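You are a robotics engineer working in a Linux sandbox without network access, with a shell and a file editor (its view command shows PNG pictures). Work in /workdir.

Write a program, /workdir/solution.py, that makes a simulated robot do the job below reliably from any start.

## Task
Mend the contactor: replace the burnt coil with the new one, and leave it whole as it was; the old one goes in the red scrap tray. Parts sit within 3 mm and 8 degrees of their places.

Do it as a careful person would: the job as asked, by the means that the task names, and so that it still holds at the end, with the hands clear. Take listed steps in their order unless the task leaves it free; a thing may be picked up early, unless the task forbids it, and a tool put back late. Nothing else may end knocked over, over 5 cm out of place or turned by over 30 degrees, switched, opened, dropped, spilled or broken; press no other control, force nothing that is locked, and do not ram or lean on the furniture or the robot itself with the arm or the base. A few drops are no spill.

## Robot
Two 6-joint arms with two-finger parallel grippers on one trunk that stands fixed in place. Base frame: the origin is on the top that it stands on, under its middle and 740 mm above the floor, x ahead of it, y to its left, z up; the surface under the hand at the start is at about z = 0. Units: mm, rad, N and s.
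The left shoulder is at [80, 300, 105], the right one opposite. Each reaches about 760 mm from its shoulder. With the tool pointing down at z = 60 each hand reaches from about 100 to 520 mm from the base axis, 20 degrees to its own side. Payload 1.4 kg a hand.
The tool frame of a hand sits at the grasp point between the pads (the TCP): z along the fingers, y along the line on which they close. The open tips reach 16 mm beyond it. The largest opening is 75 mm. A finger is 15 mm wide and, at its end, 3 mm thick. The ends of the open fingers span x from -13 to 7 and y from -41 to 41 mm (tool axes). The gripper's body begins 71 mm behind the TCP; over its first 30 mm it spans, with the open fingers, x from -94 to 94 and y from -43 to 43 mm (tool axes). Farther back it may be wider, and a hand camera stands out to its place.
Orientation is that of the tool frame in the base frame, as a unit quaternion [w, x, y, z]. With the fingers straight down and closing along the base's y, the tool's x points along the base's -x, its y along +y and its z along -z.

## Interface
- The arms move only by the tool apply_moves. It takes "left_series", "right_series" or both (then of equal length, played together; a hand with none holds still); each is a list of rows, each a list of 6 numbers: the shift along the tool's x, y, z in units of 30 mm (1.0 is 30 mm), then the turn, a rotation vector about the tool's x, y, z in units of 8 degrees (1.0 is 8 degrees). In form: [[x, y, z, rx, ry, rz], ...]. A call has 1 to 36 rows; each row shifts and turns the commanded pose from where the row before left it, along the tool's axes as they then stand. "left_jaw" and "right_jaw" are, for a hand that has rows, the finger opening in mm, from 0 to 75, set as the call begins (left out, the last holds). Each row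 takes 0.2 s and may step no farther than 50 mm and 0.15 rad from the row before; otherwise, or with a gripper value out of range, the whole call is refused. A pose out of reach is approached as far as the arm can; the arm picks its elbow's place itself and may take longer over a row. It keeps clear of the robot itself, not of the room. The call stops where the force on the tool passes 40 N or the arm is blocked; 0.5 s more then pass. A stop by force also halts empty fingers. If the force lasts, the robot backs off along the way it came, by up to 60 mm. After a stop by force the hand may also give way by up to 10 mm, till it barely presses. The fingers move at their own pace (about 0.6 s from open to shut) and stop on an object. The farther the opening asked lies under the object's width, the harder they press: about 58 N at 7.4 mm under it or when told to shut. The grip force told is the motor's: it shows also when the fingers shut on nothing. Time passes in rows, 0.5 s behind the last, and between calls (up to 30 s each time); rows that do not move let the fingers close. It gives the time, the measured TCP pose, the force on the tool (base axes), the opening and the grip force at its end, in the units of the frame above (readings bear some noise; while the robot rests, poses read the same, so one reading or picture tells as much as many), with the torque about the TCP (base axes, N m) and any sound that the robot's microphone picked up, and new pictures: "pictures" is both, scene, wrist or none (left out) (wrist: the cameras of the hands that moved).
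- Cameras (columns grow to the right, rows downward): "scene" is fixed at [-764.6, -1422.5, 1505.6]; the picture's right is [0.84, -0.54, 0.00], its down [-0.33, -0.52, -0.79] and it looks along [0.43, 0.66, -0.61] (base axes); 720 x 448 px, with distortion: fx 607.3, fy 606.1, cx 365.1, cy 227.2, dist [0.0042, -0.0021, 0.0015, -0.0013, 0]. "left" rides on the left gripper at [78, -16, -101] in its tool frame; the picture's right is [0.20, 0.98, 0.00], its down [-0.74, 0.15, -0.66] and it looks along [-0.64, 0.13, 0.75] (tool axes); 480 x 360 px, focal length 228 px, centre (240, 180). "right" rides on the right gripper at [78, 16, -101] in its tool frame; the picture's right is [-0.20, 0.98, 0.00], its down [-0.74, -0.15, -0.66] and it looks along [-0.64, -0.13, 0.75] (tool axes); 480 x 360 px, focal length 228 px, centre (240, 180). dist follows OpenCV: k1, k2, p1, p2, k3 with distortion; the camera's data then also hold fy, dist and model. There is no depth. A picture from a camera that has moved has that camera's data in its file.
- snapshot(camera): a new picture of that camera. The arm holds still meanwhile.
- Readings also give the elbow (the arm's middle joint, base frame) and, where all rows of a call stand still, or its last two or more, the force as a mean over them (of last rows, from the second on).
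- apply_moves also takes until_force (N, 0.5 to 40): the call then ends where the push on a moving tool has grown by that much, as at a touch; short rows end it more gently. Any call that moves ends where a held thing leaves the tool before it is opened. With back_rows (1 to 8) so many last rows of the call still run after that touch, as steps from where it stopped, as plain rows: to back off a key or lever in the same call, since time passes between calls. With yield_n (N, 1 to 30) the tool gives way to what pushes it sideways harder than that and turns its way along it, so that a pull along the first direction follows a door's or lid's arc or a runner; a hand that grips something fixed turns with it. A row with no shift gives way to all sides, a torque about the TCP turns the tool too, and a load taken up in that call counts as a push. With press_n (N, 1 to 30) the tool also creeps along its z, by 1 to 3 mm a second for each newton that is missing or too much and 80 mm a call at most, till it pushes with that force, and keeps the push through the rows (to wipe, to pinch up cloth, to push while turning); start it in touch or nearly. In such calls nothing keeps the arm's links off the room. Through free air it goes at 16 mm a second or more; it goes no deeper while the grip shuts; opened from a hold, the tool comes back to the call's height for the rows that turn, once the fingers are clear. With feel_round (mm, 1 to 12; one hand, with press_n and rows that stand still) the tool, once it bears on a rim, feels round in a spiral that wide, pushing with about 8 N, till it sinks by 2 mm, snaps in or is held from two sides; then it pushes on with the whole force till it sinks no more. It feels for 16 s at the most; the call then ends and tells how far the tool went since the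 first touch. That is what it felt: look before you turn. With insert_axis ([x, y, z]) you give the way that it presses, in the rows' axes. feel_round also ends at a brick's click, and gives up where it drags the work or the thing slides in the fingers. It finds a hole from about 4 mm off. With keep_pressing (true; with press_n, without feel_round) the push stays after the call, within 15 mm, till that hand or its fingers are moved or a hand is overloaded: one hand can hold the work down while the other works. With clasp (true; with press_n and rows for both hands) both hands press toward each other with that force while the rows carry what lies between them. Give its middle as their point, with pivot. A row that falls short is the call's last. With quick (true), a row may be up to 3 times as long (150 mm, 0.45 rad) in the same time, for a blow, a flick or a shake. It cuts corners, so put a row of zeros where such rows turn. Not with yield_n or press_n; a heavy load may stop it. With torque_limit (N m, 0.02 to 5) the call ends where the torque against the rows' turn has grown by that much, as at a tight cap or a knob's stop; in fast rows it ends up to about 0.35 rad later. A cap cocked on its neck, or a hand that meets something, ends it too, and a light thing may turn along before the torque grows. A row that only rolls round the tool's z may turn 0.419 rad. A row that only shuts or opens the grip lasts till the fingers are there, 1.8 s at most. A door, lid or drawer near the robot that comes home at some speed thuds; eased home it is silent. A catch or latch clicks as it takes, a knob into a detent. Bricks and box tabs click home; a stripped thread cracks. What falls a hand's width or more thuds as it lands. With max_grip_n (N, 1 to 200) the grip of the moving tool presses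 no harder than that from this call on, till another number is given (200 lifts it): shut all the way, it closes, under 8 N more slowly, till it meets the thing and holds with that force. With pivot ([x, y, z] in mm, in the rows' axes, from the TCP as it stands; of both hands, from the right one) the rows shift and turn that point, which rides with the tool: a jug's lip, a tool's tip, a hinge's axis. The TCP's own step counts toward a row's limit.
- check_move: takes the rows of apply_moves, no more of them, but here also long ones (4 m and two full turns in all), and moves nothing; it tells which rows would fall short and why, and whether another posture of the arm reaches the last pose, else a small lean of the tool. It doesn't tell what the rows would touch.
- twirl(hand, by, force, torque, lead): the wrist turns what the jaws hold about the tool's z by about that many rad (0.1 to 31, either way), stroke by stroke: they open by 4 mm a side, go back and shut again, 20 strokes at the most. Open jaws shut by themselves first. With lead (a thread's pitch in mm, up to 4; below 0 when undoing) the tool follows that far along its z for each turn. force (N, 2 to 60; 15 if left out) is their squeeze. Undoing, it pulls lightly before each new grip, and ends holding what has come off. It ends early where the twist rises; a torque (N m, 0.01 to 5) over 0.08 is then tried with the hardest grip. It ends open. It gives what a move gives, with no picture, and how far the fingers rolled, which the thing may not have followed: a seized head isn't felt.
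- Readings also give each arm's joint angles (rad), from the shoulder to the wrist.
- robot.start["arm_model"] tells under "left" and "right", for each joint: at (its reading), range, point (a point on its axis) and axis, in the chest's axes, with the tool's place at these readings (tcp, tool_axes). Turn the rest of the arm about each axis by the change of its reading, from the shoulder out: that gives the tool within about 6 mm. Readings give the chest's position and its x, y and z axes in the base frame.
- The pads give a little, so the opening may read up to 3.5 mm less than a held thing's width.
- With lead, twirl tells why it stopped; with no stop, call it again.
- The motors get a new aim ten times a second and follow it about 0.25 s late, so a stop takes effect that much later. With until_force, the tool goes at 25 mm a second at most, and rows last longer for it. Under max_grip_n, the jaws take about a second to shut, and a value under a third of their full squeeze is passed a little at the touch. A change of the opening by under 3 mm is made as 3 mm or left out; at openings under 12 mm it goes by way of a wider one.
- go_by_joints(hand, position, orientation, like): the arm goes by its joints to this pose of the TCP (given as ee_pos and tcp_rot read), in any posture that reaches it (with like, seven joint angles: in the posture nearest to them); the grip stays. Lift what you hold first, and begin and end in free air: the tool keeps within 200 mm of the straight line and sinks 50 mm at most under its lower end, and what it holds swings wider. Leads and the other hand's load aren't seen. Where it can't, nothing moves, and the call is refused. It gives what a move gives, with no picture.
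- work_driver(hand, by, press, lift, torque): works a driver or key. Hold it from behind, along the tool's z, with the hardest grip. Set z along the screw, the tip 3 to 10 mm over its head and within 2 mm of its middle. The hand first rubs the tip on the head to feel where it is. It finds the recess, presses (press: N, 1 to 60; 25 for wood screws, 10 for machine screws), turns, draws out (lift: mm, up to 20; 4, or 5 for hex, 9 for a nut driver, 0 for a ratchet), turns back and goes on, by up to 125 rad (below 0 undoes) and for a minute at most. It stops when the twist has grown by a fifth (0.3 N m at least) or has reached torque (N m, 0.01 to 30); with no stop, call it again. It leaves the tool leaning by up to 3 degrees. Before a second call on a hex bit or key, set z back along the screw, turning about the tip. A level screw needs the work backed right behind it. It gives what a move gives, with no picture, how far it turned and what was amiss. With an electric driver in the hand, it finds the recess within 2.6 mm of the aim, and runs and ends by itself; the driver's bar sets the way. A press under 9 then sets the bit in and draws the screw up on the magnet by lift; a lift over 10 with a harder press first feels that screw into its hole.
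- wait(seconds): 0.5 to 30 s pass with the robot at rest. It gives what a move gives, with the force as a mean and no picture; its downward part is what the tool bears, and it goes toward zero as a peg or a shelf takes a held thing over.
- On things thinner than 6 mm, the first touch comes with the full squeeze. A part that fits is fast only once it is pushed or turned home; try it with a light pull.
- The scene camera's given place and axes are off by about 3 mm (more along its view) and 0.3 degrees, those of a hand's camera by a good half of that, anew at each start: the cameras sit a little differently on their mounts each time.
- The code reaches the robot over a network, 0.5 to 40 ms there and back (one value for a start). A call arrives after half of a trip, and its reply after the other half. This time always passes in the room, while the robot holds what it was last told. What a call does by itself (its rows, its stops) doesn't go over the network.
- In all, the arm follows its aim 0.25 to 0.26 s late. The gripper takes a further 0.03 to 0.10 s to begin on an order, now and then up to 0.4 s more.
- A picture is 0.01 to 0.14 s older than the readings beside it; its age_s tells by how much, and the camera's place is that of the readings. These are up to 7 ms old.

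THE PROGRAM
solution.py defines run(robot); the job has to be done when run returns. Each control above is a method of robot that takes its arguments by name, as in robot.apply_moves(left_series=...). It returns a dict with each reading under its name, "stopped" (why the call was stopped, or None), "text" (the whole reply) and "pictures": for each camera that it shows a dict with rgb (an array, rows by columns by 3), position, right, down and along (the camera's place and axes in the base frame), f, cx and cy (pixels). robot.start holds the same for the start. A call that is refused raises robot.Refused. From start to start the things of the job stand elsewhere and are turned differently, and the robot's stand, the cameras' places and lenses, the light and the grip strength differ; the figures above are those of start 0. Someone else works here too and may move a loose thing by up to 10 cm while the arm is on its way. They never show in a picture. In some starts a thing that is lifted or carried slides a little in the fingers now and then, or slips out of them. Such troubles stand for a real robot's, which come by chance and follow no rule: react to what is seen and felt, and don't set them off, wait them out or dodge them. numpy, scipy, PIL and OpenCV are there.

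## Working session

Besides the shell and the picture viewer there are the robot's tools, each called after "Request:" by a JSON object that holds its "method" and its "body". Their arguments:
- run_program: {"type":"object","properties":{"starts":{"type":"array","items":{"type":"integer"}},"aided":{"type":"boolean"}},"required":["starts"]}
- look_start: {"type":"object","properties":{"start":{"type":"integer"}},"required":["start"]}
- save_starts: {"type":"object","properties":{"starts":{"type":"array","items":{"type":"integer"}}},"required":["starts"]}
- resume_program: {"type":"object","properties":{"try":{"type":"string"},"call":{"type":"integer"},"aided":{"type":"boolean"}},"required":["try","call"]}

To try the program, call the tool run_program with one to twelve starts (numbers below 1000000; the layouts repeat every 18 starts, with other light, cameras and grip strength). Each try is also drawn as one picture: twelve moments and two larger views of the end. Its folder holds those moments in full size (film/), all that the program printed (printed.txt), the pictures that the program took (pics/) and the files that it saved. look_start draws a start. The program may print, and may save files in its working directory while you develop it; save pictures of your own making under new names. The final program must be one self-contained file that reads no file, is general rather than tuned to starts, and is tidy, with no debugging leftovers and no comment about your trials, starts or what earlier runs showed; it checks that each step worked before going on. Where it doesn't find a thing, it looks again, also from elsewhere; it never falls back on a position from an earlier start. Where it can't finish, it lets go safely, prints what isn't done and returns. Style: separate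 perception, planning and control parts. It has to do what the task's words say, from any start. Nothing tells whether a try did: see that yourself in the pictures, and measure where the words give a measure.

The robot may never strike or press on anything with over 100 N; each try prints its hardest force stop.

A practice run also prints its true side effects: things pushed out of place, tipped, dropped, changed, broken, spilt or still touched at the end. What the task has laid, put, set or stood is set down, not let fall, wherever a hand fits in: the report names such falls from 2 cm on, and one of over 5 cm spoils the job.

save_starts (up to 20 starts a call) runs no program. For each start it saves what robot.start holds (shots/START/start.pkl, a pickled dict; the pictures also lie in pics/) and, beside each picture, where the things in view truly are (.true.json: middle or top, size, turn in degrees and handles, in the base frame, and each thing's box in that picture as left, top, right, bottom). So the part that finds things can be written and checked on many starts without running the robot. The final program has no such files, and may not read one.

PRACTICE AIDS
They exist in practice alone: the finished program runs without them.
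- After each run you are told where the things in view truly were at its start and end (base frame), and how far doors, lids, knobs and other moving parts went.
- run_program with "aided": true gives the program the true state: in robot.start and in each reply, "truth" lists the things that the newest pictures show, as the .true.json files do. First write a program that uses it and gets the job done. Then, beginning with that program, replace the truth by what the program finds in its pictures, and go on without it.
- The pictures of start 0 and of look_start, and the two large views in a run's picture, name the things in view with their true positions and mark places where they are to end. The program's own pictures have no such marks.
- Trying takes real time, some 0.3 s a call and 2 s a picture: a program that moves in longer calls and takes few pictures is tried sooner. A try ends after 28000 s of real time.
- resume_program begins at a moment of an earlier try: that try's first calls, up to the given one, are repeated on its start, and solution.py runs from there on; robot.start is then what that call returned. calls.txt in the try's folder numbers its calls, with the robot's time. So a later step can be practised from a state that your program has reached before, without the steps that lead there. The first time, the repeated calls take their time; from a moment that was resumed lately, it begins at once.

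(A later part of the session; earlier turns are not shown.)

```bash
cd /workdir; sed -n 368,503p src/1_geometry.py; sed -n 1,182p src/2_perception.py
```

```text
    'armature': Part(armature_shape(), 55.5, 24, (26, 10), (
        ('y', 20, (0, 0, 15)), ('x', 58, (0, 0, 17)), ('x', 58, (0, 0, 3)), ('z', 23, (0, 0, 11.5)))),
    'burnt coil': Part(coil_shape(burnt=True), 31, 22, (46, 26), COIL_FACES),
    'new coil': Part(coil_shape(burnt=False), 31, 22, (46, 26), COIL_FACES),
}
SHAPES = {'scrap tray': tray_shape(), 'leaflet': leaflet_shape(),
          **{name: part.shape for name, part in PARTS.items()}}
# Two parts look much the same upside down, but for dark streaks across one face: whether that is
# the top face, at which x they may run, and their least mean contrast.
STREAKS = {'new coil': (True, (-13.7, 13.7), .04), 'armature': (False, range(-22, 23, 2), .028)}
TRAY_FLOOR = 3
MENDED = ('new coil', 'armature', 'contact carrier', 'cover')


@lru_cache
def contactor_shape(seated):
    """The base on its plate with the named parts in it. Only fixed edges count."""
    shape = Shape()
    shape.box('plate', -83.9, 83.9, -74, 74, 0, 8.5, 'top foot')
    shape.patch('paper', -82.3, -72.3, -56, 56, 8.6)
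    shape.box('black', -49.8, 49.8, -29, 29, 8.5, 25.1)
    shape.box('black', -47, 47, -26, 26, 25.1, 30, '')
    shape.box('steel', -5.6, 5.6, -8.6, 8.6, 31, 52.5, 'top')
    for i in (-1, 1):
        shape.box('steel', i * 21.1, i * 29.2, -10, 10, 31, 51.5, 'top sides')
        shape.prism('steel', polygon(i * 38, 0, 5.5, 8), 31, 64.4, 'top')
        for j in (-1, 1):
            shape.prism('steel', polygon(i * 76.1, j * 66.3, 5, 8), 8.5, 11.2, 'top')
            shape.box('steel', i * 23.2, i * 37, j * 29, j * 44.6, 8.5, 12.3, '')
            shape.line(*[(i * x, j * y, 12.3)
                         for x, y in ((23.2, 31), (23.2, 44.6), (37, 44.6), (37, 31))])
    for name in seated:
        shape.include(PARTS[name].shape, PARTS[name].seat, name == 'cover')
    top = max(solid[:, 2].max() for solid in shape.solids)
    return shape.finish([cuboid(-84, 84, -74, 74, 0, 12), cuboid(-50, 50, -29, 29, 0, top)])


# Sections of a finger, from the tip back: z, x of its far side, y of its inner and outer side.
FINGER = ((16, -2, 0, 2), (-13, -28, 0, 7), (-50, -58, 2, 24), (-72, -58, 2, 27))


@lru_cache
def gripper_shape(opening):
    """The gripper in the tool frame."""
    shape = Shape()
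    for side in (-1, 1):
        sections = [[(x, side * (opening / 2 + y), z) for x in (far, 7) for y in (inner, outer)]
                    for z, far, inner, outer in FINGER]
        for first, second in zip(sections, sections[1:]):
            shape.solid('black', first + second)
    shape.box('black', -90, 8, -46, 46, -101, -64, '')
    return shape.finish(shape.solids)


def rods_shape(rods, boxes=()):
    """A piece of the robot: round rods, each given by its ends and its radius, and boxes."""
    shape = Shape()
    for rod in rods:
        shape.rod(*rod)
    for box in boxes:
        shape.box('black', *box, '')
    return shape.finish(shape.solids)


MAST = rods_shape([((0, 0, 0), (0, 0, 50), 47), ((0, 0, 50), (0, 0, 90), 36),
                   ((0, 0, 85), (-165, 0, 541), 21), ((-165, 0, 541), (-165, 0, 660), 23),
                   ((-121, -68, 661), (-121, 68, 661), 36)])
FEET = rods_shape([((60, y, 0), (60, y, 130), 55) for y in (-300, 300)],
                  [(24, 96, y - 100, y + 100, 0, 35) for y in (-300, 300)])

# A shape at a pose, and by how much it may reach beyond its model.
Body = namedtuple('Body', 'shape pose slack', defaults=(np.eye(4), 1.))

HANDS = {'left': 1, 'right': -1}
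JOINTS = [0, 1, 3, 4, 5, 6]


class Kinematics:
    """One arm's joints and tool pose. Every method also takes arrays of postures or poses."""

    def __init__(self, start, side):
        model, chest = start['arm_model'][side], np.array(start['chest position'])
        self.home, self.limits, points, axes = (
            np.array(model[key], float)[JOINTS] for key in ('at', 'range', 'point', 'axis'))
        self.points = points + chest
        self.axes = axes / np.linalg.norm(axes, axis=1, keepdims=True)
        self.home_tool = pose_from_axes(model['tool_axes'], model['tcp'] + chest)
        self.foot = self.points[0] * (1, 1, 0)

    def chain(self, joints):
        """The tool pose, and a point and the direction of each joint's axis."""
        turn = rot((self.axes * (joints - self.home)[..., None]).reshape(-1, 3))
        turn = turn.reshape(np.shape(joints) + (3, 3))
        links = pose(turn, self.points - (turn @ self.points[..., None])[..., 0])
        for i in range(1, 6):
            links[..., i, :, :] = links[..., i - 1, :, :] @ links[..., i, :, :]
        points = (links[..., :3, :3] @ self.points[..., None])[..., 0] + links[..., :3, 3]
        axes = (links[..., :3, :3] @ self.axes[..., None])[..., 0]
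        return links[..., 5, :, :] @ self.home_tool, points, axes

    def tool(self, joints):
        return self.chain(joints)[0]

    def solve(self, target):
        """The joints for a tool pose, and their room to the limits (negative: out of reach)."""
        targets = target.reshape(-1, 4, 4)
        joints = np.tile(self.home, (len(targets), 1))
        joints[:, 0] = self.axes[0, 2] * np.arctan2(*(targets[:, :3, 3] - self.foot)[:, 1::-1].T)
        todo = np.arange(len(targets))
        for _ in range(25):
            tool, points, axes = self.chain(joints[todo])
            turn = rotvec(targets[todo, :3, :3] @ tool[:, :3, :3].transpose(0, 2, 1))
            error = np.c_[targets[todo, :3, 3] - tool[:, :3, 3], 200 * turn]
            effect = np.concatenate([np.cross(axes, tool[:, None, :3, 3] - points), 200 * axes], 2)
            step = np.linalg.solve(effect @ effect.transpose(0, 2, 1) + 25 * np.eye(6),
                                   effect @ error[..., None])[..., 0]
            joints[todo] += step / np.maximum(1, 2 * np.abs(step).max(1, keepdims=True))
            todo = todo[np.linalg.norm(error, axis=1) > .1]
            if not len(todo):
                break
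        joints = wrap(joints)
        room = self.room(joints)
        room[todo] = -1
        return joints.reshape(target.shape[:-2] + (6,)), room.reshape(target.shape[:-2])

    def room(self, joints):
        return np.minimum(joints - self.limits[:, 0], self.limits[:, 1] - joints).min(-1)

    def links(self, joints):
        """The arm from its foot to the gripper, as one shape."""
        tool, (_, shoulder, elbow, wrist, _, _), _ = self.chain(joints)
        return rods_shape([(self.foot, shoulder + (0, 0, 30), 45),
                           (shoulder, elbow + .15 * (elbow - shoulder), 43),
                           (elbow + .15 * (elbow - wrist), wrist + .12 * (wrist - elbow), 46),
                           (wrist, apply(tool, np.array([-44, 0, -90])), 45),
                           (*apply(tool, np.array([[0, 0, -115], [98, 0, -105]])), 24)])


# =============================================================================
# Perception
# =============================================================================

def tone(rgb):
    """Colours as brightness and two hues, on a log scale where lighting only adds."""
    level = np.log(np.asarray(rgb, np.float32) + 15)
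    red, green, blue = np.moveaxis(level, -1, 0)
    return np.stack([level.mean(-1), red - green, blue - green], -1)


def bell(values, mean, spread):
    """A normal density, but for a constant factor."""
    spread = np.asarray(spread, np.float32)
    return np.exp(-.5 * (((values - mean) / spread) ** 2).sum(-1)) / spread.prod()


TONES = tone([colour for colour, _, _ in MATERIALS.values()])
TONE_SPREADS = np.array([(light, hue, hue) for _, light, hue in MATERIALS.values()], np.float32)
GLARE = np.array([.45 if name in GLOSSY else .1 for name in MATERIALS], np.float32)[:, None, None]


class Match(namedtuple('Match', 'pose quality information support')):
    """Where a model fits, the share of its edges that the picture shows there, the inverse
    covariance of a twist about its centre, and the number of edge points that were used."""

    def proof(self):
        """The quality, which counts the less the fewer points bear it out."""
        return self.quality * self.support / (self.support + 30)


def reported_camera(picture):
    return pose_from_axes([picture[k] for k in ('right', 'down', 'along')], picture['position'])


def scatter(turn, shift, axes=np.eye(3)):
    """The covariance of a twist with these spreads about and along some axes."""
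    frame = np.kron(np.eye(2), axes)
    spread = np.r_[np.broadcast_to(turn, 3), np.broadcast_to(shift, 3)]
    return frame @ np.diag(spread ** 2.) @ frame.T


def about(centre):
    """The matrix that restates a twist about the origin as one about a centre."""
    return np.block([[np.eye(3), np.zeros((3, 3))], [np.cross(centre, np.eye(3)), np.eye(3)]])


def entries(eye, rays, body):
    """For each solid of a body and each ray: at how many ray lengths it enters, or inf."""
    eye = apply(inv(body.pose), eye).astype(np.float32)
    planes = body.shape.planes.transpose(1, 0, 2)
    height = np.float32(body.slack) - planes[..., :3] @ eye - planes[..., 3]
    slope = planes[..., :3] @ (rays @ body.pose[:3, :3]).astype(np.float32).T
    reach = height[..., None] / np.where(np.abs(slope) < 1e-9, np.float32(1e-9), slope)
    enter = np.where(slope < 0, reach, 0).max(0)
    leave = np.where(slope >= 0, reach, np.inf).min(0)
    return np.where(enter < leave, enter, np.inf)


def cast(eye, rays, bodies):
    """Depth and material of what rays meet of some bodies: inf and the bench if nothing."""
    depths = np.vstack([np.full(len(rays), np.inf)]
                       + [entries(eye, rays, body._replace(slack=0)) for body in bodies])
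    materials = np.concatenate([[BENCH]] + [body.shape.materials for body in bodies])
    return depths.min(0), materials[depths.argmin(0)]


class View:
    """A picture, the pose of its camera, and the robot's parts that may block it."""

    def __init__(self, picture, camera, blockers, doubt=np.zeros((6, 6))):
        self.camera, self.eye, self.blockers = camera, camera[:3, 3], blockers
        self.doubt = doubt      # covariance of the camera's pose, as a twist about the origin
        self.anchored = False   # whether that pose has been corrected by this very picture
        self.focal = np.array([picture['f'], picture.get('fy', picture['f'])])
        self.middle = np.array([picture['cx'], picture['cy']]) - .5
        self.size = np.array(picture['rgb'].shape[1::-1])
        image = np.asarray(picture['rgb'], np.float32)
        if picture.get('dist') is not None:
            lens = np.r_[np.c_[np.diag(self.focal), self.middle], [[0, 0, 1]]]
            image = cv2.undistort(image, lens, np.array(picture['dist'], float))
        self.image = cv2.GaussianBlur(image, (0, 0), .6)

    def doubt_at(self, point):
        """How far off a thing at a point may seem, for the camera's pose not being known."""
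        return about(point) @ self.doubt @ about(point).T

    def project(self, points):
        """Pixels and depths of points."""
        local = (points - self.eye) @ self.camera[:3, :3]
        pixels = local[..., :2] / np.maximum(local[..., 2:], 1) * self.focal + self.middle
        return pixels, local[..., 2]

    def scale_at(self, point):
        """Pixels per mm at a point."""
        return self.focal[0] / max(self.project(point)[1], 90)

    def rays(self, pixels):
        plane = (pixels - self.middle) / self.focal
        return np.c_[plane, np.ones(len(plane))] @ self.camera[:3, :3].T

    def inside(self, pixels):
        return ((pixels > 2) & (pixels < self.size - 3)).all(-1)

    def colours(self, pixels):
        where = pixels.astype(np.float32)
        return cv2.remap(self.image, where[..., 0], where[..., 1], cv2.INTER_CUBIC,
                         borderMode=cv2.BORDER_REPLICATE).clip(0)

    def sees(self, points, others):
        """Which points lie in the picture with nothing in front of them."""
        pixels, depth = self.project(points)
        seen = (depth > 20) & self.inside(pixels)
        for body in [*others, *self.blockers]:
            seen[seen] = (entries(self.eye, points[seen] - self.eye, body) >= 1).all(0)
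        return seen

    def paint(self, rate):
        """A picture of values that are worked out from the rays of every fourth pixel."""
        pixels = np.mgrid[2:self.size[0]:4, 2:self.size[1]:4].T
        values = np.float32(rate(self.rays(pixels.reshape(-1, 2)))).T.reshape(*pixels.shape[:2], -1)
        return cv2.resize(values, tuple(self.size), interpolation=cv2.INTER_NEAREST)

    def blocked(self, others):
        """A mask of the pixels that the robot or some other bodies cover."""
        return self.paint(lambda rays: sum(np.isfinite(entries(self.eye, rays, body)).any(0)
                                           for body in [*others, *self.blockers])) > 0

    def edginess(self, pixels, normals):
        """How sure it is that edges with some normals run through some pixels, or next to them."""
        slopes = np.stack(np.gradient(self.image, axis=(1, 0)), -1)
        ways, whole = np.float32(polygon(0, 0, 1, 16)[:8]).T, (slopes ** 2).sum((2, 3))[..., None]
        sure = ((slopes @ ways) ** 2).sum(2) ** 3 / (whole + 1) ** 2 / (whole + 100)
        column, row = np.moveaxis(np.clip(pixels + .5, 0, self.size - 1).astype(int), -1, 0)
        way = np.abs(normals @ ways).argmax(1)
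        return cv2.GaussianBlur(sure, (0, 0), 1.6)[row, column, way] * self.inside(pixels)

    def lighting(self):
        """The picture's brightness and colour cast, told by how the bench looks in it."""
        pixels = np.mgrid[2:self.size[0]:4, 2:self.size[1]:4].T.reshape(-1, 2)
        rays = self.rays(pixels)
        ground = self.eye + rays * self.eye[2] / np.maximum(-rays[:, 2:], 1e-3)
        near = (np.abs(ground[:, :2] - (250, 0)) < (300, 500)).all(1)
        tones = tone(self.image[pixels[near, 1], pixels[near, 0]]) - TONES[BENCH]
        tint = np.zeros(3)
        for spread in ((.5, .08, .1), (.4, .05, .07), (.3, .04, .05)):
            weight = np.exp(-.5 * (((tones - tint) / spread) ** 2).sum(1))
            tint = weight @ tones / (weight.sum() + 10)
        return tint.astype(np.float32)

    @cached_property
    def odds(self):
        """Per material and pixel, the log odds that the pixel shows that material."""
        tones = tone(self.image) - self.lighting()
        tones[self.image.min(2) > 240, 1:] = 0
        density = np.array([bell(tones, mean, spread) for mean, spread in zip(TONES, TONE_SPREADS)])
        for name, colour in SHEENS:
            density[list(MATERIALS).index(name)] += .4 * bell(tones, tone(colour), (.2, .11, .15))
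        return np.log((1 - GLARE) * density / (.5 * density[BENCH] + 3) + GLARE).clip(max=2.5)


def edge_points(view, shape, frame, others):
    """Points on a model's visible edges, with normals, weights and the materials beside them."""
    ends = apply(frame, shape.edges)
    span = np.linalg.norm(np.diff(view.project(ends)[0], axis=1)[:, 0], axis=1)
    counts = np.clip(np.round((span - 1.5) / 2.5), 0, 150).astype(int)
    edge = np.repeat(np.arange(len(ends)), counts)
    rank = np.arange(len(edge)) - np.repeat(np.cumsum(counts) - counts, counts)
    along = ends[edge, 1] - ends[edge, 0]
    points = ends[edge, 0] + along * ((rank + .8) / (counts[edge] + .6))[:, None]
    seen = view.sees(points, [Body(shape, frame, -.25), *others])
    points, along, edge = points[seen], along[seen], edge[seen]
    pixels = view.project(points)[0]
    tangents = view.project(points + .01 * along)[0] - pixels
    normals = tangents[:, ::-1] * (-1, 1) / np.linalg.norm(tangents, axis=1, keepdims=True)

    # Edges that run side by side in the picture blur together, and those that coincide count once.
    pairs = cKDTree(pixels).query_pairs(2.8, output_type='ndarray')
    i, j = np.r_[pairs, pairs[:, ::-1]].T
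    gap = np.abs(((pixels[i] - pixels[j]) * normals[i]).sum(1))
```

```bash
cd /workdir; sed -n 445,839p src/2_perception.py
```

```text
    def _sightings(self, score, frame):
        """A lying thing is fitted to all views jointly; for a standing one, any view will do."""
        flat = any(np.abs((frame - stance)[2] * (15, 15, 15, 1)).max() < .7
                   for stance in self.shape.stances) if self.terrain else True
        doubt = self.ON_THE_BENCH if flat else self.PERCHED
        matches = [fit_jointly(views, self.shape, frame, doubt, self.bodies)
                   for views in ([self.views] if self.terrain else [[view] for view in self.views])]
        if len(self.views) == 1:
            score = self._rate(matches[0].pose[None])[0]
        return [Sighting(score, match) for match in matches]

    def _lookalikes(self, frame):
        """Poses that may be mistaken for one: turned half round or, for a lying thing, rolled over."""
        if not self.terrain:
            return [levelled(near) for near in self._shaken(frame @ turns((0, 180)), 5, 1)]
        centre, level = apply(frame, self.shape.centre), max(0, self.shape.levels(frame)[0])
        rolled = np.array([twisted(frame, np.r_[roll * frame[:3, 0], 0, 0, 0], centre)
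                           for roll in np.radians((0, 90, 180, 270))])
        return [*self._shaken(rolled, 4, .7), *(self.shape.settled(near, level) for near in rolled)]

    def locate(self, seeds, hints=(), known=None):
        """The best sighting. Hints are poses that are tried as they are, and so is the known pose,
        whose side up, place and heading get the benefit of the doubt."""
        def merit(sighting):
            frame = sighting.match.pose
            if known is None or not lie_alike(known, frame):
                return sighting.merit
            unmoved = np.linalg.norm((frame - known)[:2, 3]) < 13 and abs(frame[:3, 0] @ known[:3, 0]) > .97
            return sighting.merit + .4 + .5 * unmoved

        frames = np.array([*self.breed(seeds, 14 if self.terrain else 7), *hints,
                           *([] if known is None else [known])])
        found = [Sighting(-9, Match(np.eye(4), 0, None, 0))]
        for score, frame in zip(self._rate(frames), frames):
            found += self._sightings(score, frame) if score > -.5 else []
        best = max(found, key=merit)
        for frame in self._lookalikes(best.match.pose) if best.merit > 0 else ():
            found += self._sightings(best.score, frame)
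        return max(found, key=merit)


def recognise(view, shape, guess, doubt, others):
    """Fit a standing model from a guess. Unless that is sure, search all round for a better fit."""
    centre, wide = apply(guess, shape.centre), doubt + scatter(.02, 8)
    best = track(view, shape, guess, doubt, others, 2)
    blur = np.sqrt(np.trace(doubt[3:, 3:])) * view.scale_at(centre)
    if best.quality > .7 and blur < 5:
        return best

    def merit(match):
        twist = twist_between(guess, match.pose, centre)
        near, far = (twist @ np.linalg.solve(spread, twist) for spread in (doubt, wide))
        return (match.quality - .4) * match.support - min(near, 8) - far

    seeds = strewn(centre, 45, yaw=heading(guess), swing=.1)
    for start in [guess, *Search([view], shape, others).breed(seeds, 4)]:
        best = max(best, fit(view, shape, start, wide, others, (10, 7, 4, 2.5, 1.5)), key=merit)
    for _ in range(4):
        last = best
        for shift in np.r_[5 * np.eye(3), -5 * np.eye(3), [(12, 0, 0), (-12, 0, 0)]]:
            best = max(best, fit(view, shape, last.pose @ upright(*shift), wide, others), key=merit)
        if best.quality < last.quality + .02:
            break
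    return best


def slid_poses(view, shape, tool, held):
    """Poses into which a part may have slid from its pose in a tool's frame: straight down, or
    anyhow between the pads, if the picture has edges where its own would then be."""
    down = apply(inv(tool), backed(tool, -1)[:3, 3])
    straight = [tool @ pose(rot([0, turn, 0]), slide * down) @ held
                for turn, slide in product((-.3, -.15, 0, .15, .3), range(0, 28, 3))]
    turn, x, z = lattice((-20, -24, -6), (20, 24, 36), 2).T
    anyhow = tool @ pose(rot(np.outer(turn, (0, .02, 0))), np.c_[x, 0 * x, z]) @ held
    halfway = tool @ upright(z=15) @ held
    points, normals, weights = (values[::3] for values in edge_points(view, shape, halfway, ())[:3])
    pixels = view.project(apply(anyhow @ inv(halfway), points))[0]
    return [*straight, *anyhow[(view.edginess(pixels, normals) @ weights).argsort()[-20:]]]


def right_way_up(name, frame, views, others):
    """A part's pose, turned over if its streaks say so in the last view that shows their place."""
    shape, (on_top, places, least) = SHAPES[name], STREAKS[name]
    for view in views[::-1]:
        sight = apply(inv(frame), view.eye) - shape.centre
        top_shows, near = sight[2] > 0, np.linalg.norm(sight) < min(340, 1.8 * abs(sight[2]))
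        points = apply(frame, np.array([(x + aside, y, shape.high[2] * top_shows)
                                        for aside, x, y in product((-3, 0, 3), places, range(-6, 7))]))
        if near and view.sees(points, others).all():
            light = tone(view.colours(view.project(points[None])[0]))[..., 0].reshape(3, len(places), -1)
            streaked = ((.5, -1, .5) @ light.mean(2)).clip(0).mean() > least
            wrong = streaked != (top_shows == on_top)
            return frame @ twisted(np.eye(4), np.r_[np.pi * wrong, [0] * 5], shape.centre)
    return frame


class Calibration:
    """A Kalman filter for the contactor's place and the errors of the joints and cameras.

    The contactor is fixed to the bench, so each picture of it tells where that camera is."""

    CONTACTOR = slice(0, 3)
    CAMERA = {'scene': slice(3, 9), 'left': slice(9, 15), 'right': slice(15, 21)}
    ARM = {'left': slice(21, 27), 'right': slice(27, 33)}

    def __init__(self):
        mount, arm = [.004] * 3 + [1.5] * 3, [.022, .012, .016, .025, .03, .045]
        spreads = [.2, 30, 30] + [.006] * 3 + [4] * 3 + 2 * mount + 2 * arm
        self.state, self.covariance = np.zeros(33), np.diag(np.square(spreads))

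    @property
    def contactor(self):
        yaw, x, y = self.state[self.CONTACTOR]
        return upright(x, y, 0, yaw)

    def put_contactor(self, frame):
        self.state[self.CONTACTOR] = heading(frame), *frame[:2, 3]

    def joint_errors(self, side):
        return self.state[self.ARM[side]]

    def loosen(self, side, travel):
        """Play and sag change the joints' errors, the more the farther they have turned."""
        index = np.r_[self.ARM[side]]
        self.covariance[index, index] += (.001 + .003 * np.minimum(travel / .1, 1)) ** 2

    def camera(self, name, nominal, arm=None):
        """A camera's true pose, and the twist about the origin that each unknown gives it."""
        effect, frame = np.zeros((6, 33)), nominal
        if arm is not None:
            tool, points, axes = arm
            effect[:, self.ARM[name]] = np.c_[axes, np.cross(points, axes)].T
            frame = tool @ nominal
        effect[:, self.CAMERA[name]] = about(-frame[:3, 3]) @ np.kron(np.eye(2), frame[:3, :3])
        return frame @ twisted(np.eye(4), self.state[self.CAMERA[name]], np.zeros(3)), effect

    def seeming(self, effect, centre):
        """The twist about a centre by which each unknown seems to move the contactor."""
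        jacobian = -about(centre) @ effect
        jacobian[2:5, self.CONTACTOR] += np.eye(3)
        return jacobian

    def update(self, jacobian, twist, match):
        """Take in that the contactor was seen off its place. Tells whether that is believable."""
        noise = inv(match.information + inv(scatter(1, 300))) * 1.3 / match.quality ** 3
        noise += scatter(.0008, .12)
        expected = jacobian @ self.covariance @ jacobian.T + noise
        if twist @ np.linalg.solve(expected, twist) > 300 * match.quality ** 3 + match.support / 20:
            return False
        gain = self.covariance @ jacobian.T @ inv(expected)
        self.state += gain @ twist
        self.covariance -= gain @ expected @ gain.T
        return True


class World:
    """What is where, as far as the pictures have shown.

    A part is seated in the contactor, loose at a known pose, lost since some pose, or in a hand."""

    def __init__(self):
        self.calibration = Calibration()
        self.contactor_found = False
        self.seated = ('burnt coil', *MENDED[1:])
        self.loose, self.lost = {}, {}
        self.tumbled = set()   # parts that may be any way up, as they were lost sight of
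        self.shunned = []      # places on the bench that turned out not to be free

    def seat(self, name):
        return raised(self.calibration.contactor, PARTS[name].seat)

    def pose(self, name):
        return self.seat(name) if name in self.seated else self.loose[name]

    def forget(self, name):
        self.seated = tuple(part for part in self.seated if part != name)
        self.loose.pop(name, None)
        self.lost.pop(name, None)

    def lose(self, name, last):
        self.forget(name)
        self.lost[name] = last
        self.tumbled |= {name} & set(PARTS)

    def put(self, name, frame):
        """Note a loose thing's pose. A part looks the same turned half round: the nearer way counts."""
        last = self.loose.get(name, self.lost.get(name, frame))
        self.forget(name)
        self.loose[name] = max(frame @ turns((0, 180) if name in PARTS else (0,)),
                               key=lambda way: np.sum(way[:3, :3] * last[:3, :3]))

    def contactor(self, but=None):
        seated = tuple(part for part in self.seated if part != but)
        return Body(contactor_shape(seated), self.calibration.contactor, .8)

    def body(self, name):
        if name == 'contactor':
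            return self.contactor()
        return Body(SHAPES[name], self.loose[name], 8 if name == 'leaflet' else 2)

    def bodies(self, *but):
        """All known things, but for the named ones."""
        bodies = [self.body(name) for name in self.loose if name not in but]
        if self.contactor_found and 'contactor' not in but:
            bodies.append(self.contactor(*set(but) & set(self.seated)))
        return bodies

    def holders(self):
        """The known things that a part may be in or on."""
        return ['contactor'] + ['scrap tray'] * ('scrap tray' in self.loose)

    def place_of(self, name, frame=None):
        """What a part is in, over or against: the 'contactor', the 'scrap tray' or the 'bench'."""
        points = apply(self.pose(name) if frame is None else frame,
                       lattice(SHAPES[name].low, SHAPES[name].high, 15))
        for place in self.holders():
            shape, frame, _ = self.body(place)
            if (np.abs(apply(inv(frame), points)[:, :2]) < shape.high[:2] + 3).all(1).any():
                return place
        return 'bench'

    def astray(self, name):
        """Whether a loose part lies anyhow, rather than standing upright on the bare bench."""
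        return name in PARTS and name in self.loose and (
            slant(self.loose[name]) > .12 or self.loose[name][2, 3] > 12
            or self.place_of(name) != 'bench')

    def over_seat(self, name):
        """Whether a part is upright in its seat, or right over it."""
        local = inv(self.seat(name)) @ self.pose(name)
        return abs(local[0, 0]) > .99 and local[2, 2] > .99 and np.abs(local[:2, 3]).max() < 4

    def in_tray(self, name):
        if name not in self.loose or 'scrap tray' not in self.loose:
            return False
        local = inv(self.loose['scrap tray']) @ self.loose[name]
        return bool((np.abs(apply(local, SHAPES[name].centre)) < (62, 47, 34)).all())


class Eyes:
    """Takes pictures and keeps the world up to date with them."""

    def __init__(self, robot, world, hands):
        self.robot, self.world, self.hands = robot, world, hands
        self.calibration = world.calibration
        self.witnesses = {}   # for a part that has fallen, the last views of it where it lies now

    def picture(self, name):
        return self.robot.snapshot(camera=name)['pictures'][name]

    def view(self, name, picture=None):
        """A camera's view, its pose corrected by the contactor wherever that shows."""
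        picture = picture or self.picture(name)
        view, effect = self._view(name, picture)
        if self.world.contactor_found and self._calibrate(view, effect):
            view, _ = self._view(name, picture)
            view.anchored = True
        return view

    def _view(self, name, picture):
        own = self.hands.get(name)
        if own is None:
            camera, effect = self.calibration.camera(name, reported_camera(picture))
        else:
            camera, effect = self.calibration.camera(name, own.mount, own.arm.chain(own.joints))
        blockers = [Body(MAST), Body(FEET, slack=-3)]
        for hand in self.hands.values():
            blockers += hand.bodies(2)[1:] if hand is own else hand.bodies(4)
        view = View(picture, camera, blockers, effect @ self.calibration.covariance @ effect.T)
        return view, effect

    def _calibrate(self, view, effect):
        body, others = self.world.contactor(), self.world.bodies('contactor')
        centre = apply(body.pose, body.shape.centre)
        jacobian = self.calibration.seeming(effect, centre)
        doubt = jacobian @ self.calibration.covariance @ jacobian.T + scatter(.003, .7)
        match = recognise(view, body.shape, body.pose, 2 * doubt, others)
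        return (match.quality > .48 and match.support > 50 and self.calibration.update(
            jacobian, twist_between(body.pose, match.pose, centre), match))

    # ---- finding things. Each method tells whether the thing shows, and notes where it is.

    def find_contactor(self, views):
        search = Search(views, self.world.contactor().shape, self.world.bodies())
        score, match = search.locate(strewn((270, 0), 380, swing=np.pi / 2))
        if score > .4 and match.quality > .45:
            self.calibration.put_contactor(match.pose)
            self.world.contactor_found = True
        return self.world.contactor_found

    def find_leaflet(self, views):
        score, match = Search(views, SHAPES['leaflet'], ()).locate(strewn((480, 0), 330, swing=1.1))
        if score > .5 and match.quality > .4:
            self.world.loose['leaflet'] = match.pose
        return 'leaflet' in self.world.loose

    def _accept(self, name, sighting, least):
        if sighting.merit > least and sighting.match.quality > .3:
            self.world.put(name, sighting.match.pose)
            return True
        return False

    def find_standing(self, name, views, middle, *radii, least=2.4):
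        """Look within some distances of a point for a thing that stands on the bench."""
        search, known = Search(views, SHAPES[name], self.world.bodies(name)), self.world.loose.get(name)
        found = [search.locate(strewn(middle, radius), known=known) for radius in radii]
        return self._accept(name, max(found, key=lambda sighting: sighting.merit), least)

    def find_fallen(self, name, views, middle, radius, least=3.4):
        """Look round a point for a part that may lie any way up, also on or in other things."""
        world, shape, hints = self.world, SHAPES[name], []
        if np.linalg.norm((world.seat(name)[:3, 3] - middle)[:2]) < radius + 10:
            hints = [raised(world.seat(name), height) for height in (0, 7, 14, 25)]
        stances = [stance for stance in shape.stances if stance[2, :2].sum() >= 0]
        leaflet = [world.body(thing) for thing in {'leaflet'} & set(world.loose)]
        ground = [body._replace(slack=0) for body in world.bodies(name, 'leaflet')]
        search, seeds = Search(views, shape, leaflet, ground), strewn(middle, radius, np.array(stances))
        if not self._accept(name, search.locate(seeds, hints, world.loose.get(name)), least):
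            return False
        self.witnesses[name] = views[-2:]
        if name in STREAKS:
            world.put(name, right_way_up(name, world.loose[name], views, world.bodies(name)))
        return True

    def find_moved(self, views, point, radius):
        """Look again for the things that stood within some distance of a point."""
        for name, frame in list(self.world.loose.items()):
            near = np.linalg.norm((frame[:3, 3] - point)[:2]) < radius
            if near and name != 'leaflet' and not self.world.astray(name):
                self.find_standing(name, views, frame[:3, 3], 40, 130, least=3.7)

    def find_again(self, name, view):
        """Look for a loose thing where it was, and as far round as it may have been moved."""
        middle = apply(self.world.loose[name], SHAPES[name].centre)
        if name not in self.world.tumbled and not self.world.astray(name):
            return self.find_standing(name, [view], middle, 25, 160, least=3)
        earlier = self.witnesses.pop(name, [])
        return (earlier and self.find_fallen(name, [*earlier, view], middle, 20)
                or self.find_fallen(name, [view], middle, 20, 2.8))

    # ---- close looks

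    def refine(self, name, view):
        """Correct the pose of a part that has only just been seen. Tells whether it is still there."""
        known = self.world.loose[name]
        turn = .04 if self.world.astray(name) else (.006, .006, .04)
        doubt = scatter(turn, 2.5) + view.doubt_at(known[:3, 3]) / 4
        match = track(view, SHAPES[name], known, doubt, self.world.bodies(name))
        if match.quality > .35 and match.support > 50:
            self.world.put(name, match.pose)
        return match.quality > .15 or match.support < 80

    def sits(self, name, view):
        """Whether a part shows in its seat. A picture tells least along the line of sight."""
        seat, shape = self.world.seat(name), SHAPES[name]
        match = track(view, shape, seat, scatter(.03, 2), self.world.bodies(name))
        centre = apply(seat, shape.centre)
        turn, shift = np.split(twist_between(seat, match.pose, centre), 2)
        sight = (centre - view.eye) / np.linalg.norm(centre - view.eye)
        return (match.quality > .3 and np.linalg.norm(turn) < .1
                and np.linalg.norm(shift - .5 * (shift @ sight) * sight) < 3.3)

    def stem_is_missing(self, view):
        """Whether a view into the seated cover's window misses the contact carrier's orange stem."""
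        window = apply(self.world.seat('cover'), lattice((-10, -10, 88), (10, 10, 88), 1))
        _, red, blue = (tone(view.colours(view.project(window[None])[0])) - view.lighting()).T
        sight = view.eye - window.mean(0)
        return (sight[2] > .42 * np.linalg.norm(sight) and view.sees(window, ()).all()
                and (red - blue > .45).mean() < .05)

    def measure_held(self, hand, view):
        """Update where the held part is in the fingers. Tells whether it shows there."""
        shape, tool, others = SHAPES[hand.load], hand.pose, self.world.bodies()
        firm = scatter((.008, .012, .008), (1.2, 1.2, 1), tool[:3, :3])
        loose = scatter((.012, .05, .012), (2.5, 1.5, 2.5), tool[:3, :3])
        view.blockers = [body for body in view.blockers if body.shape is not shape]
        match = track(view, shape, tool @ hand.gripped_at, firm, others, 4)
        slides = [track(view, shape, hand.held_pose, loose, others)]
        if slides[0].quality < .5:
            slides += [fit(view, shape, frame, loose, others) for frame in slid_poses(view, shape, tool, hand.load_pose)]
        slid = max(slides, key=lambda m: m.quality)
        if slid.quality > max(match.quality + .1, .28):
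            match, hand.gripped_at = slid, inv(tool) @ slid.pose
        if match.quality > .28:
            hand.load_pose = inv(tool) @ match.pose
        view.blockers.append(Body(shape, hand.held_pose, 3))
        return match.quality > .28

    def bare(self, view, name, frame):
        """Whether the bench is bare where a part is to stand and round it, as far as that shows."""
        shape = SHAPES[name]
        points = apply(frame, lattice(shape.low - 15, shape.high + 15, 7)) * (1, 1, 0)
        pixels = view.project(points[view.sees(points, self.world.bodies())])[0]
        column, row = pixels.round().astype(int).T
        return (view.odds[BENCH, row, column] < -1.8).sum() < .12 * len(pixels) + 20
```

```bash
cd /workdir; cat src/3_planning.py
```

```text
# =============================================================================
# Planning
# =============================================================================

# pose: that of the tool in the part's frame; width: that of the part between the fingers.
Grip = namedtuple('Grip', 'cost pose width')
# target: the pose in which the part is to be left; place: what it is then in or on.
Plan = namedtuple('Plan', 'cost hand grip target place')


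def ranked(options):
    """The possible ones of some grips or plans, cheapest first."""
    return sorted((option for option in options if option.cost < np.inf), key=lambda o: o.cost)


# ---- keeping clear

def gaps(points, bodies, exact=False):
    """For each point, a lower bound on its distance from the nearest of some bodies."""
    points = np.asarray(points, np.float32)
    least = np.full(points.shape[:-1], np.inf, np.float32)
    for body in bodies:
        local = apply(inv(body.pose).astype(np.float32), points.reshape(-1, 3)).T
        for planes in body.shape.planes if exact else body.shape.bulk:
            gap = (planes[:, :3] @ local + planes[:, 3:]).max(0) - body.slack
            least = np.minimum(least, gap.reshape(least.shape))
    return least


@lru_cache
def hand_outline(opening, fine=False):
    """Balls (x, y, z, radius in the tool frame) that outline a hand."""
    points = [np.unique(gripper_shape(opening).corners, axis=0),
              lattice((-90, -46, -64), (8, 46, -64), 12 if fine else 33)]
    if fine:
        z, far, *faces = np.transpose(FINGER[::-1])
        points.append([(x, side * (opening / 2 + np.interp(level, z, y)), level)
                       for level, y, side in product(range(16, -60, -4), faces, (-1, 1))
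                       for x in np.linspace(np.interp(level, z, far), 7, 6)])
    balls = [(80, 0, -105, 30), (40, 0, -112, 20), (-44, 0, -120, 42), (-44, 0, -170, 45)]
    return np.r_[np.pad(np.vstack(points), ((0, 0), (0, 1))), balls]


def clearance(arm, joints, outline, bodies):
    """How far the hand and the forearm stay from some bodies, and from the bench."""
    tool, points, _ = arm.chain(joints)
    share = np.linspace(0, 1, 5)[:, None]
    forearm = points[..., 2:3, :] * (1 - share) + points[..., 3:4, :] * share
    centres = np.concatenate([apply(tool, outline[:, :3]), forearm], -2)
    radii = np.r_[outline[:, 3], [45] * 5]
    return (gaps(centres, bodies) - radii).min(-1), (centres[..., 2] - radii).min(-1)


def between(knots, count):
    """Evenly spaced postures on the straight pieces between knots (the second last axis)."""
    share = np.arange(1, count + 1)[:, None] / count
    pieces = knots[..., :-1, None, :] * (1 - share) + knots[..., 1:, None, :] * share
    return np.concatenate([knots[..., :1, :], pieces.reshape(knots.shape[:-2] + (-1, 6))], -2)


def detours(arm, start, goal):
    """Pairs of postures to pass through: over the straight way, at various heights."""
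    line = between(np.array([start, goal]), 4)
    tools = arm.tool(line)
    low, high = sorted(tools[[0, -1], 2, 3])
    levels = np.array([low + 25, high, high + 20, high + 50])
    joints, room = arm.solve(np.array([[raised(tool, level - tool[2, 3]) for level in levels]
                                       for tool in tools]))
    stops = [(i, joints[i, j]) for i, j in np.argwhere(room > .02)]
    return np.array([line[[1, 3]]] + [(a, b) for (i, a), (j, b) in product(stops, stops) if i < j])


def route(arm, start, goal, outline, bodies, cruise, laden):
    """A path of postures that keeps clear of some bodies, and at a cruising height over the bench.

    A load is carried no higher than need be."""
    def cheapest(vias):
        ends = np.ones((len(vias), 1, 1))
        paths = between(np.concatenate([ends * start, vias, ends * goal], 1), 12)
        clear, height = clearance(arm, paths, outline, bodies)
        steps = (np.linalg.norm(np.diff(arm.tool(paths)[..., :3, 3], axis=1), axis=2)
                 + 60 * np.linalg.norm(np.diff(paths, axis=1), axis=2))
        toll = (1 + (np.maximum(0, 32 - clear) / 9) ** 2 + (np.maximum(0, cruise - height) / 12) ** 2
                + laden * (height / 70) ** 2)
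        best = (steps * np.maximum(toll[:, 1:], toll[:, :-1])).sum(1).argmin()
        return vias[best], paths[best], clear[best], height[best], np.cumsum(np.r_[0, steps[best]])

    vias, random = detours(arm, start, goal), np.random.default_rng(0)
    for spread in (.3, .25, .2, .15, .1, .07, .05, .03):
        best, path, clear, height, way = cheapest(vias)
        clear = np.minimum(clear, height)
        wanted = np.minimum(clear[0] + way / 5, clear[-1] + (way[-1] - way) / 5).clip(max=24)
        if (clear >= wanted - 2).all() and not (laden and height.max() > height[[0, -1]].max() + 35):
            break
        shaken = best + spread * random.normal(size=(60, 2, 6)) * (1, 1, 1, 1, .5, 1)
        vias = np.r_[best[None], shaken.clip(*(arm.limits + (.06, -.06)).T)]
    if clear.min() < min(6, clear[0] - 4, clear[-1] - 4):
        raise Trouble('there is no clear way for the arm')
    return path


# ---- grips

def jaw_gap(width):
    """The opening with which the fingers go round something of that width."""
    return int(min(75, width + 18))


# For each axis of a part, the turn that makes fingers which close along y close along that axis.
ACROSS = {'x': rot([0, 0, np.pi / 2]), 'y': np.eye(3), 'z': rot([np.pi / 2, 0, 0])}


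def usual_grips(name, for_contactor):
    """Grips from above on an upright part. A coil on the bench may be held either way."""
    part = PARTS[name]
    faces = part.faces[:2 if 'coil' in name and not for_contactor else 1]
    best = 5 if name == 'cover' else 15   # the tilt from which the camera sees past the part
    return [Grip(abs(tilt - best) / 12, pose(ACROSS[axis], (0, 0, part.grip))
                 @ pointing_down(0, *np.radians([way, tilt])), width)
            for (axis, width, _), way, tilt in product(faces, (0, 180), range(0, 41, 5))]


@lru_cache
def pinches(name):
    """Grips on a part from all round and of all depths. The more of the pads bears, the better."""
    shape, grips = SHAPES[name], []
    part, pad = [Body(shape, slack=0)], lattice((-28, 0, -13), (7, 0, 16), 2)
    pad = pad[pad[:, 0] > np.interp(pad[:, 2], *np.transpose(FINGER[::-1])[:2])]
    tries = np.array([pointing_down(0, *np.radians([way, tilt])) @ upright(-2, 0, depth - 16)
                      for way, tilt, depth in product((0, 180), range(0, 360, 6), range(-18, 19, 3))])
    for axis, width, middle in PARTS[name].faces:
        tools, outline = pose(ACROSS[axis], middle) @ tries, hand_outline(jaw_gap(width - 12), True)
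        areas = np.min([4 * (gaps(apply(tools, pad + (0, y, 0)), part, True) < 0).sum(1)
                        for y in (1 - width / 2, width / 2 - 1)], 0)
        clear = (gaps(apply(tools, outline[:, :3]), part, True) - outline[:, 3]).min(1)
        levers = np.linalg.norm(apply(inv(tools), shape.mass_centre[None])[:, 0] - (2, 0, 8), axis=1)
        grips += [Grip(2 + (400 + 10 * lever) / area + 10 / (80 - width), tool, width)
                  for tool, area, lever, free in zip(tools, areas, levers, clear > 2)
                  if free and area > 45]
    return grips


def cramp(name, grip, frame, bodies=()):
    """What it costs if the hand slants much, or has little room on its way down to a part at a pose."""
    tool, outline = frame @ grip.pose, hand_outline(jaw_gap(grip.width), True)
    tilt = np.pi - slant(tool)
    if tilt > 1:
        return np.inf
    points, foot = apply(tool, outline[:, :3]), SHAPES[name].levels(frame)[0]
    clear = (points[:, 2] - outline[:, 3]).min() - foot * (foot < 6)
    if bodies and clear > 2:
        way = [points, *(apply(backed(tool, back), outline[:, :3]) for back in (6, 14, 25))]
        clear = min(clear, (gaps(way, bodies, True) - outline[:, 3]).min() + 1)
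    return 2 * tilt ** 2 + 15 / clear if clear > 2 else np.inf


def leaned(name, stance, grip):
    """A stance, or a pose that drops gently into it, if that spares the hand much slant."""
    shape, tool = SHAPES[name], stance @ grip.pose
    axis, excess = -np.sign(tool[2, 0]) * tool[:3, 1], np.pi - slant(tool) - .55
    if not .15 < excess < 1.1 or abs(axis[2]) > .2:
        return stance
    return shape.resting(rot(min(excess, .6 * shape.tipping(stance, axis)) * axis) @ stance[:3, :3])


def leaving(name, grip, stance):
    """What it costs to leave a part in a stance from a grip."""
    frame = leaned(name, stance, grip)
    return cramp(name, grip, frame) + 3 * np.linalg.norm(frame[2, :3] - stance[2, :3])


@lru_cache
def righting_grips(name):
    """For each stance of a part, grips that bring it nearer to upright, with all the cost to come."""
    grips, stances = pinches(name), SHAPES[name].stances
    taking = np.array([[6 + grip.cost + cramp(name, grip, stance, [Body(SHAPES[name], stance)])
                        for grip in grips] for stance in stances])
    leave = np.array([[leaving(name, grip, stance) for grip in grips] for stance in stances])
    ahead = np.r_[0, [np.inf] * (len(stances) - 1)]
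    for _ in range(4):
        totals = taking + (leave + ahead[:, None]).min(0)
        ahead[1:] = totals[1:].min(1)
    return [ranked(grip._replace(cost=cost) for grip, cost in zip(grips, row)) for row in totals]


def distinct(plans, count):
    """For each hand, the first few of some plans whose grips differ in more than depth."""
    kinds = {}
    for plan in plans:
        turn = tuple((3 * plan.grip.pose[:3, :3]).round().ravel())
        kinds.setdefault(plan.hand, {}).setdefault(turn, plan)
    return [plan for kind in kinds.values() for plan in list(kind.values())[:count]]


def open_height(name, frame, tool):
    """How far over a tool pose its open fingers are well clear of a part."""
    return SHAPES[name].levels(frame)[1] - tool[2, 3] + 42


def likeliest_seat(misses):
    """How far off its seeming place a seat most likely is, given the offsets that missed it.

    The pictures tell least about x, as the camera looks that way."""
    offsets = grid(.5, 12)

    def catches(tries):
        return .8 * np.exp(-((np.reshape(tries, (-1, 1, 3)) - offsets)[..., :2] / 1.15) ** 4).prod(2)

    odds = bell(offsets, 0, (1, .6, 1)) + .3 * bell(offsets, 0, (3.5, 1.2, 1))
    return offsets[(catches(offsets) @ (odds * (1 - catches(misses)).prod(0))).argmax()]


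class Planner:
    """Chooses hands, grips, places and ways."""

    def __init__(self, world, hands):
        self.world, self.hands = world, hands
        self.random = np.random.default_rng(0)
        self.whim = 0   # by how much costs are shaken, so that what has failed is not repeated
        self.refused = {side: [] for side in hands}   # tool poses that a hand cannot be taken to

    def _shaken(self, cost):
        return cost + self.whim * self.random.random()

    def obstacles(self, hand, *but, resting=False):
        """What a hand has to keep clear of; the other arm is where it is, or at rest."""
        bodies = self.world.bodies(*but) + [Body(MAST, slack=6), Body(FEET, slack=5)]
        for other in self.hands.values():
            if other is not hand:
                bodies += other.bodies(35, self.rest(other) if resting else None)
        return bodies

    # ---- postures and ways

    @staticmethod
    def rest(hand):
        """The posture in which an arm is out of the way."""
        position = hand.arm.foot + (150, 105 * HANDS[hand.side], 185)
        return hand.arm.solve(pointing_down(position, 0, .35))[0]

    @staticmethod
    def lookout(hand, inward):
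        """The posture from which a hand's camera looks over the bench, turned inward."""
        side = HANDS[hand.side]
        position = hand.arm.foot + (170 * np.cos(inward / 4), -side * 170 * np.sin(inward / 4), 185)
        return hand.arm.solve(pointing_down(position, -side * inward, .3))[0]

    def viewpoints(self, point):
        """Hands and postures from which a camera sees a point well: best first, no two alike."""
        found, chosen, point = [], [], np.array([*point[:2], 20])
        for hand in self.hands.values():
            bearing, bodies = np.arctan2(*(point - hand.arm.foot)[1::-1]), self.obstacles(hand, resting=True)
            for distance, pitch, swing in product((250, 310, 400, 520), (.2, .45, .7, .95), (-1, -.5, 0, .5, 1)):
                eye = point - distance * pointing_down(point, bearing + swing, pitch)[:3, 2]
                tool = pointing_down(eye, bearing + swing, pitch - .35) @ upright(*-hand.mount[:3, 3])
                joints, room = hand.arm.solve(tool)
                clear, height = clearance(hand.arm, joints, hand_outline(75), bodies)
                if room > .05 and clear > 20 and height > 110:
                    hidden = gaps(np.linspace(eye, point, 30)[:-4], self.world.bodies()).min() < 0
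                    found.append((self._shaken(distance / 70 + pitch + 3 * hidden), hand, joints, eye))
        for _, hand, joints, eye in sorted(found, key=lambda item: item[0]):
            if all(np.linalg.norm(eye - other) > 130 for _, _, other in chosen):
                chosen.append((hand, joints, eye))
        return [(hand, joints) for hand, joints, _ in chosen]

    def route(self, hand, goal, start=None):
        outline = hand_outline(round(hand.opening))
        if hand.load:
            load = apply(hand.load_pose, lattice(SHAPES[hand.load].low, SHAPES[hand.load].high, 35))
            outline = np.r_[outline, np.pad(load, ((0, 0), (0, 1)))]
        cruise = 130 if self.world.lost else 58
        return route(hand.arm, hand.joints if start is None else start, goal, outline,
                     self.obstacles(hand), cruise, bool(hand.load))

    def lift(self, name, frame, place):
        """How far a part at some pose has to rise to be clear of a place."""
        level = {'contactor': self.world.contactor(name).shape.high[2] + 15, 'scrap tray': 65}
        return max(30, level.get(place, 0) - SHAPES[name].levels(frame)[0])

    def escape(self, hand):
        """How far a laden hand has to rise for its load to be clear of what is under it."""
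        name, frame = hand.load, hand.held_pose
        level = {'contactor': self.world.contactor().shape.high[2] + 15, 'scrap tray': 65}
        return level.get(self.world.place_of(name, frame), 30) - SHAPES[name].levels(frame)[0]

    def hover(self, name, frame, grip, place):
        """How high over its grip on a part the hand comes and goes."""
        return max(self.lift(name, frame, place), open_height(name, frame, frame @ grip.pose))

    def dip(self, name, frame, grip, place):
        """The tool poses on the way down to a grip on a part, and up again."""
        height = self.hover(name, frame, grip, place)
        return [backed(frame @ grip.pose, back) for back in (height, 0, height)]

    def refuse(self, hand, tool):
        self.refused[hand.side].append(tool)

    # ---- grips and places

    def strain(self, hand, name, grips, frames, place):
        """For each grip and each pose of a part, how awkward it is there; inf where impossible."""
        tools = frames @ np.array([grip.pose for grip in grips])[:, None]
        height = min(self.hover(name, frames[0], grip, place) for grip in grips) + 8
        joints, room = hand.arm.solve(np.array([tools, raised(tools, height)]))
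        cost, usable = np.full(tools.shape[:2], np.inf), room.min(0) > .03
        for refused in self.refused[hand.side]:
            usable &= np.abs((tools - refused) * (100, 100, 100, 1)).max((2, 3)) > 12
        if usable.any():
            joints, room = joints[:, usable], room[:, usable].min(0)
            bodies = self.obstacles(hand, name, *{place} & {'contactor'}, resting=True)
            outline = hand_outline(jaw_gap(min(grip.width for grip in grips)))
            clear = clearance(hand.arm, joints, outline, bodies)[0].min(0)
            reach = np.linalg.norm(tools[usable, :2, 3] - hand.arm.foot[:2], axis=1)
            cost[usable] = np.where(clear > 2, (
                10 * np.maximum(0, .25 - room) + np.maximum(0, 30 - clear) ** 2 / 120
                + np.abs(joints[0, :, 5]) / 2 + np.abs(reach - 290) / 100
                + np.maximum(0, 210 - reach) / 20), np.inf)
        return cost

    def options(self, name, grips, frames, place):
        """The hands and grips that can serve one of some poses, as plans, best first."""
        plans = []
        for hand in self.hands.values() if grips else ():
            for grip, costs in zip(grips, self.strain(hand, name, grips, frames, place)):
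                cost = self._shaken(grip.cost + costs.min())
                plans.append(Plan(cost, hand, grip, frames[costs.argmin()], place))
        return ranked(plans)

    def targets(self, name, place):
        """The upright poses in which a part may be left at a place, and what each costs."""
        if place == 'bench':
            return self.spots(name)
        if place == 'contactor':
            frames = self.world.seat(name) @ turns((0, 180) if 'coil' in name else (0,))
            return frames, np.zeros(len(frames))
        frames = np.array([upright(x, 0, TRAY_FLOOR) @ turn
                           for x, turn in product((-22, 0, 22), turns(range(0, 360, 30)))])
        return self.world.pose(place) @ frames, np.abs(frames[:, 0, 3]) / 20

    def spots(self, name):
        """Free poses for a part on the bench round the contactor, and what each costs."""
        middle = self.world.calibration.contactor[:3, 3]
        places = middle + grid(30, 11)
        distance = np.linalg.norm(places - middle, axis=1)
        bodies = self.world.bodies(name) + [Body(MAST, slack=70), Body(FEET, slack=25)]
        free = gaps(places + (0, 0, 5), bodies, True) - np.hypot(*SHAPES[name].high[:2])
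        cost = distance / 100 + np.maximum(0, 45 - free) / 15
        for other in set(self.world.loose) & set(PARTS) - {name}:
            apart = np.linalg.norm(places - self.world.loose[other][:3, 3], axis=1)
            cost += np.maximum(0, (170 if other == 'new coil' else 120) - apart) / 10
        for thing in {'leaflet'} & set(self.world.loose):
            passing = gaps(np.linspace(middle, places, 9)[3:] + (0, 0, 60), [self.world.body(thing)])
            cost += np.maximum(0, 70 - passing.min(0)) / 15
        for point in self.world.shunned:
            cost += np.maximum(0, 110 - np.linalg.norm(places - point, axis=1)) / 5
        keep = np.flatnonzero((free > 5) & (distance < 330) & (places[:, 0] > 60))
        headings = turns(range(0, 360, 30))
        frames = [upright(*place) @ turn for place, turn in product(places[keep], headings)]
        return np.array(frames).reshape(-1, 4, 4), np.repeat(cost[keep], len(headings))

    def setdowns(self, name, pickups, stance, place='bench', onward=()):
        """Plans that follow some pickups by laying the part at a place in a stance.

        If onward plans are given, one of their grips has to be able to take it from there."""
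        places, costs = self.targets(name, place)
        plans = []
        if onward and len(places):
            costs = costs + 5 + np.min([
                plan.cost + self.strain(plan.hand, name, [plan.grip], places @ stance, place)[0]
                for plan in distinct(onward, 3)], 0)
        places, costs = places[costs < np.inf], costs[costs < np.inf]
        for pickup in distinct(pickups, 8) if len(places) else ():
            if sum(plan.hand is pickup.hand for plan in ranked(plans)) < 4:
                frames = places @ leaned(name, stance, pickup.grip)
                total = pickup.cost + costs + self.strain(pickup.hand, name, [pickup.grip], frames, place)[0]
                for _ in range(2):
                    target = frames[total.argmin()]
                    plans.append(pickup._replace(cost=total.min(), target=target, place=place))
                    total[np.linalg.norm(frames[:, :3, 3] - target[:3, 3], axis=1) < 70] = np.inf
        return ranked(plans)

    def deliveries(self, name, place):
        """Plans that take an upright part to a place, or on the bench to where that is easier."""
        source, plans, onward = self.world.place_of(name), [], ()
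        pickups = self.options(name, usual_grips(name, source == 'contactor'),
                               self.world.pose(name)[None], source)
        if place != 'bench':
            (frames, costs), grips = self.targets(name, place), usual_grips(name, place == 'contactor')
            for pickup in pickups:
                if pickup.grip.width in [grip.width for grip in grips]:
                    total = costs + self.strain(pickup.hand, name, [pickup.grip], frames, place)[0]
                    plans.append(pickup._replace(cost=pickup.cost + total.min(),
                                                 target=frames[total.argmin()], place=place))
            onward = self.options(name, grips, frames, place)[:1]
            if not onward or min([plan.cost for plan in plans], default=np.inf) < 13:
                return ranked(plans)
        return ranked(plans + self.setdowns(name, pickups, np.eye(4), onward=onward))

    def rightings(self, name, pickups, place):
        """Plans that follow some pickups by standing the part upright on the bench, or a step
        nearer to that. In the scrap tray it may lie any way up."""
        branches, plans = [], []
        for lying, (stance, grips) in enumerate(zip(SHAPES[name].stances, righting_grips(name))):
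            usable = ranked(plan._replace(cost=plan.cost + leaving(name, plan.grip, stance))
                            for plan in pickups)
            if usable and (not lying or place == 'scrap tray'):
                branches.append((usable[0].cost, usable, stance, place, ()))
            elif usable and grips:
                onward = [Plan(grip.cost, hand, grip, None, place)
                          for grip, hand in product(grips, self.hands.values())]
                branches.append((usable[0].cost + grips[0].cost, usable, stance, place, onward))
        for bound, *branch in sorted(branches, key=lambda branch: branch[0]):
            if not plans or bound < plans[0].cost:
                plans = ranked(plans + self.setdowns(name, *branch))
        return plans

    def transfers(self, name, place):
        """Plans for taking a part to the 'bench', 'scrap tray' or 'contactor', or toward it."""
        world, frame = self.world, self.world.pose(name)
        plans = self.deliveries(name, place) if world.over_seat(name) or not world.astray(name) else []
        if plans or name in world.seated:
            return plans
        near = [body for body in world.bodies(name) if gaps([frame[:3, 3]], [body])[0] < 160]
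        near.append(Body(SHAPES[name], frame))
        grips = ranked(grip._replace(cost=grip.cost + cramp(name, grip, frame, near))
                       for grip in usual_grips(name, True) + pinches(name))
        pickups = self.options(name, grips, frame[None], world.place_of(name))
        return (place == 'scrap tray' and self.rightings(name, pickups, place)
                or self.rightings(name, pickups, 'bench'))

    def unloadings(self, hand):
        """Plans for putting what a hand holds on the bench, or in the tray if it is scrap.

        At worst the fingertips touch down a little before it does."""
        grips = [Grip(3 * back, inv(hand.load_pose) @ upright(z=-back), hand.load_width) for back in (0, 6, 12)]
        pickups = [Plan(grip.cost, hand, grip, None, None) for grip in grips]
        scrap = hand.load == 'burnt coil' and 'scrap tray' in self.world.loose
        return [plan for place in ['scrap tray'] * scrap + ['bench']
                for plan in self.rightings(hand.load, pickups, place)[:6]]
```

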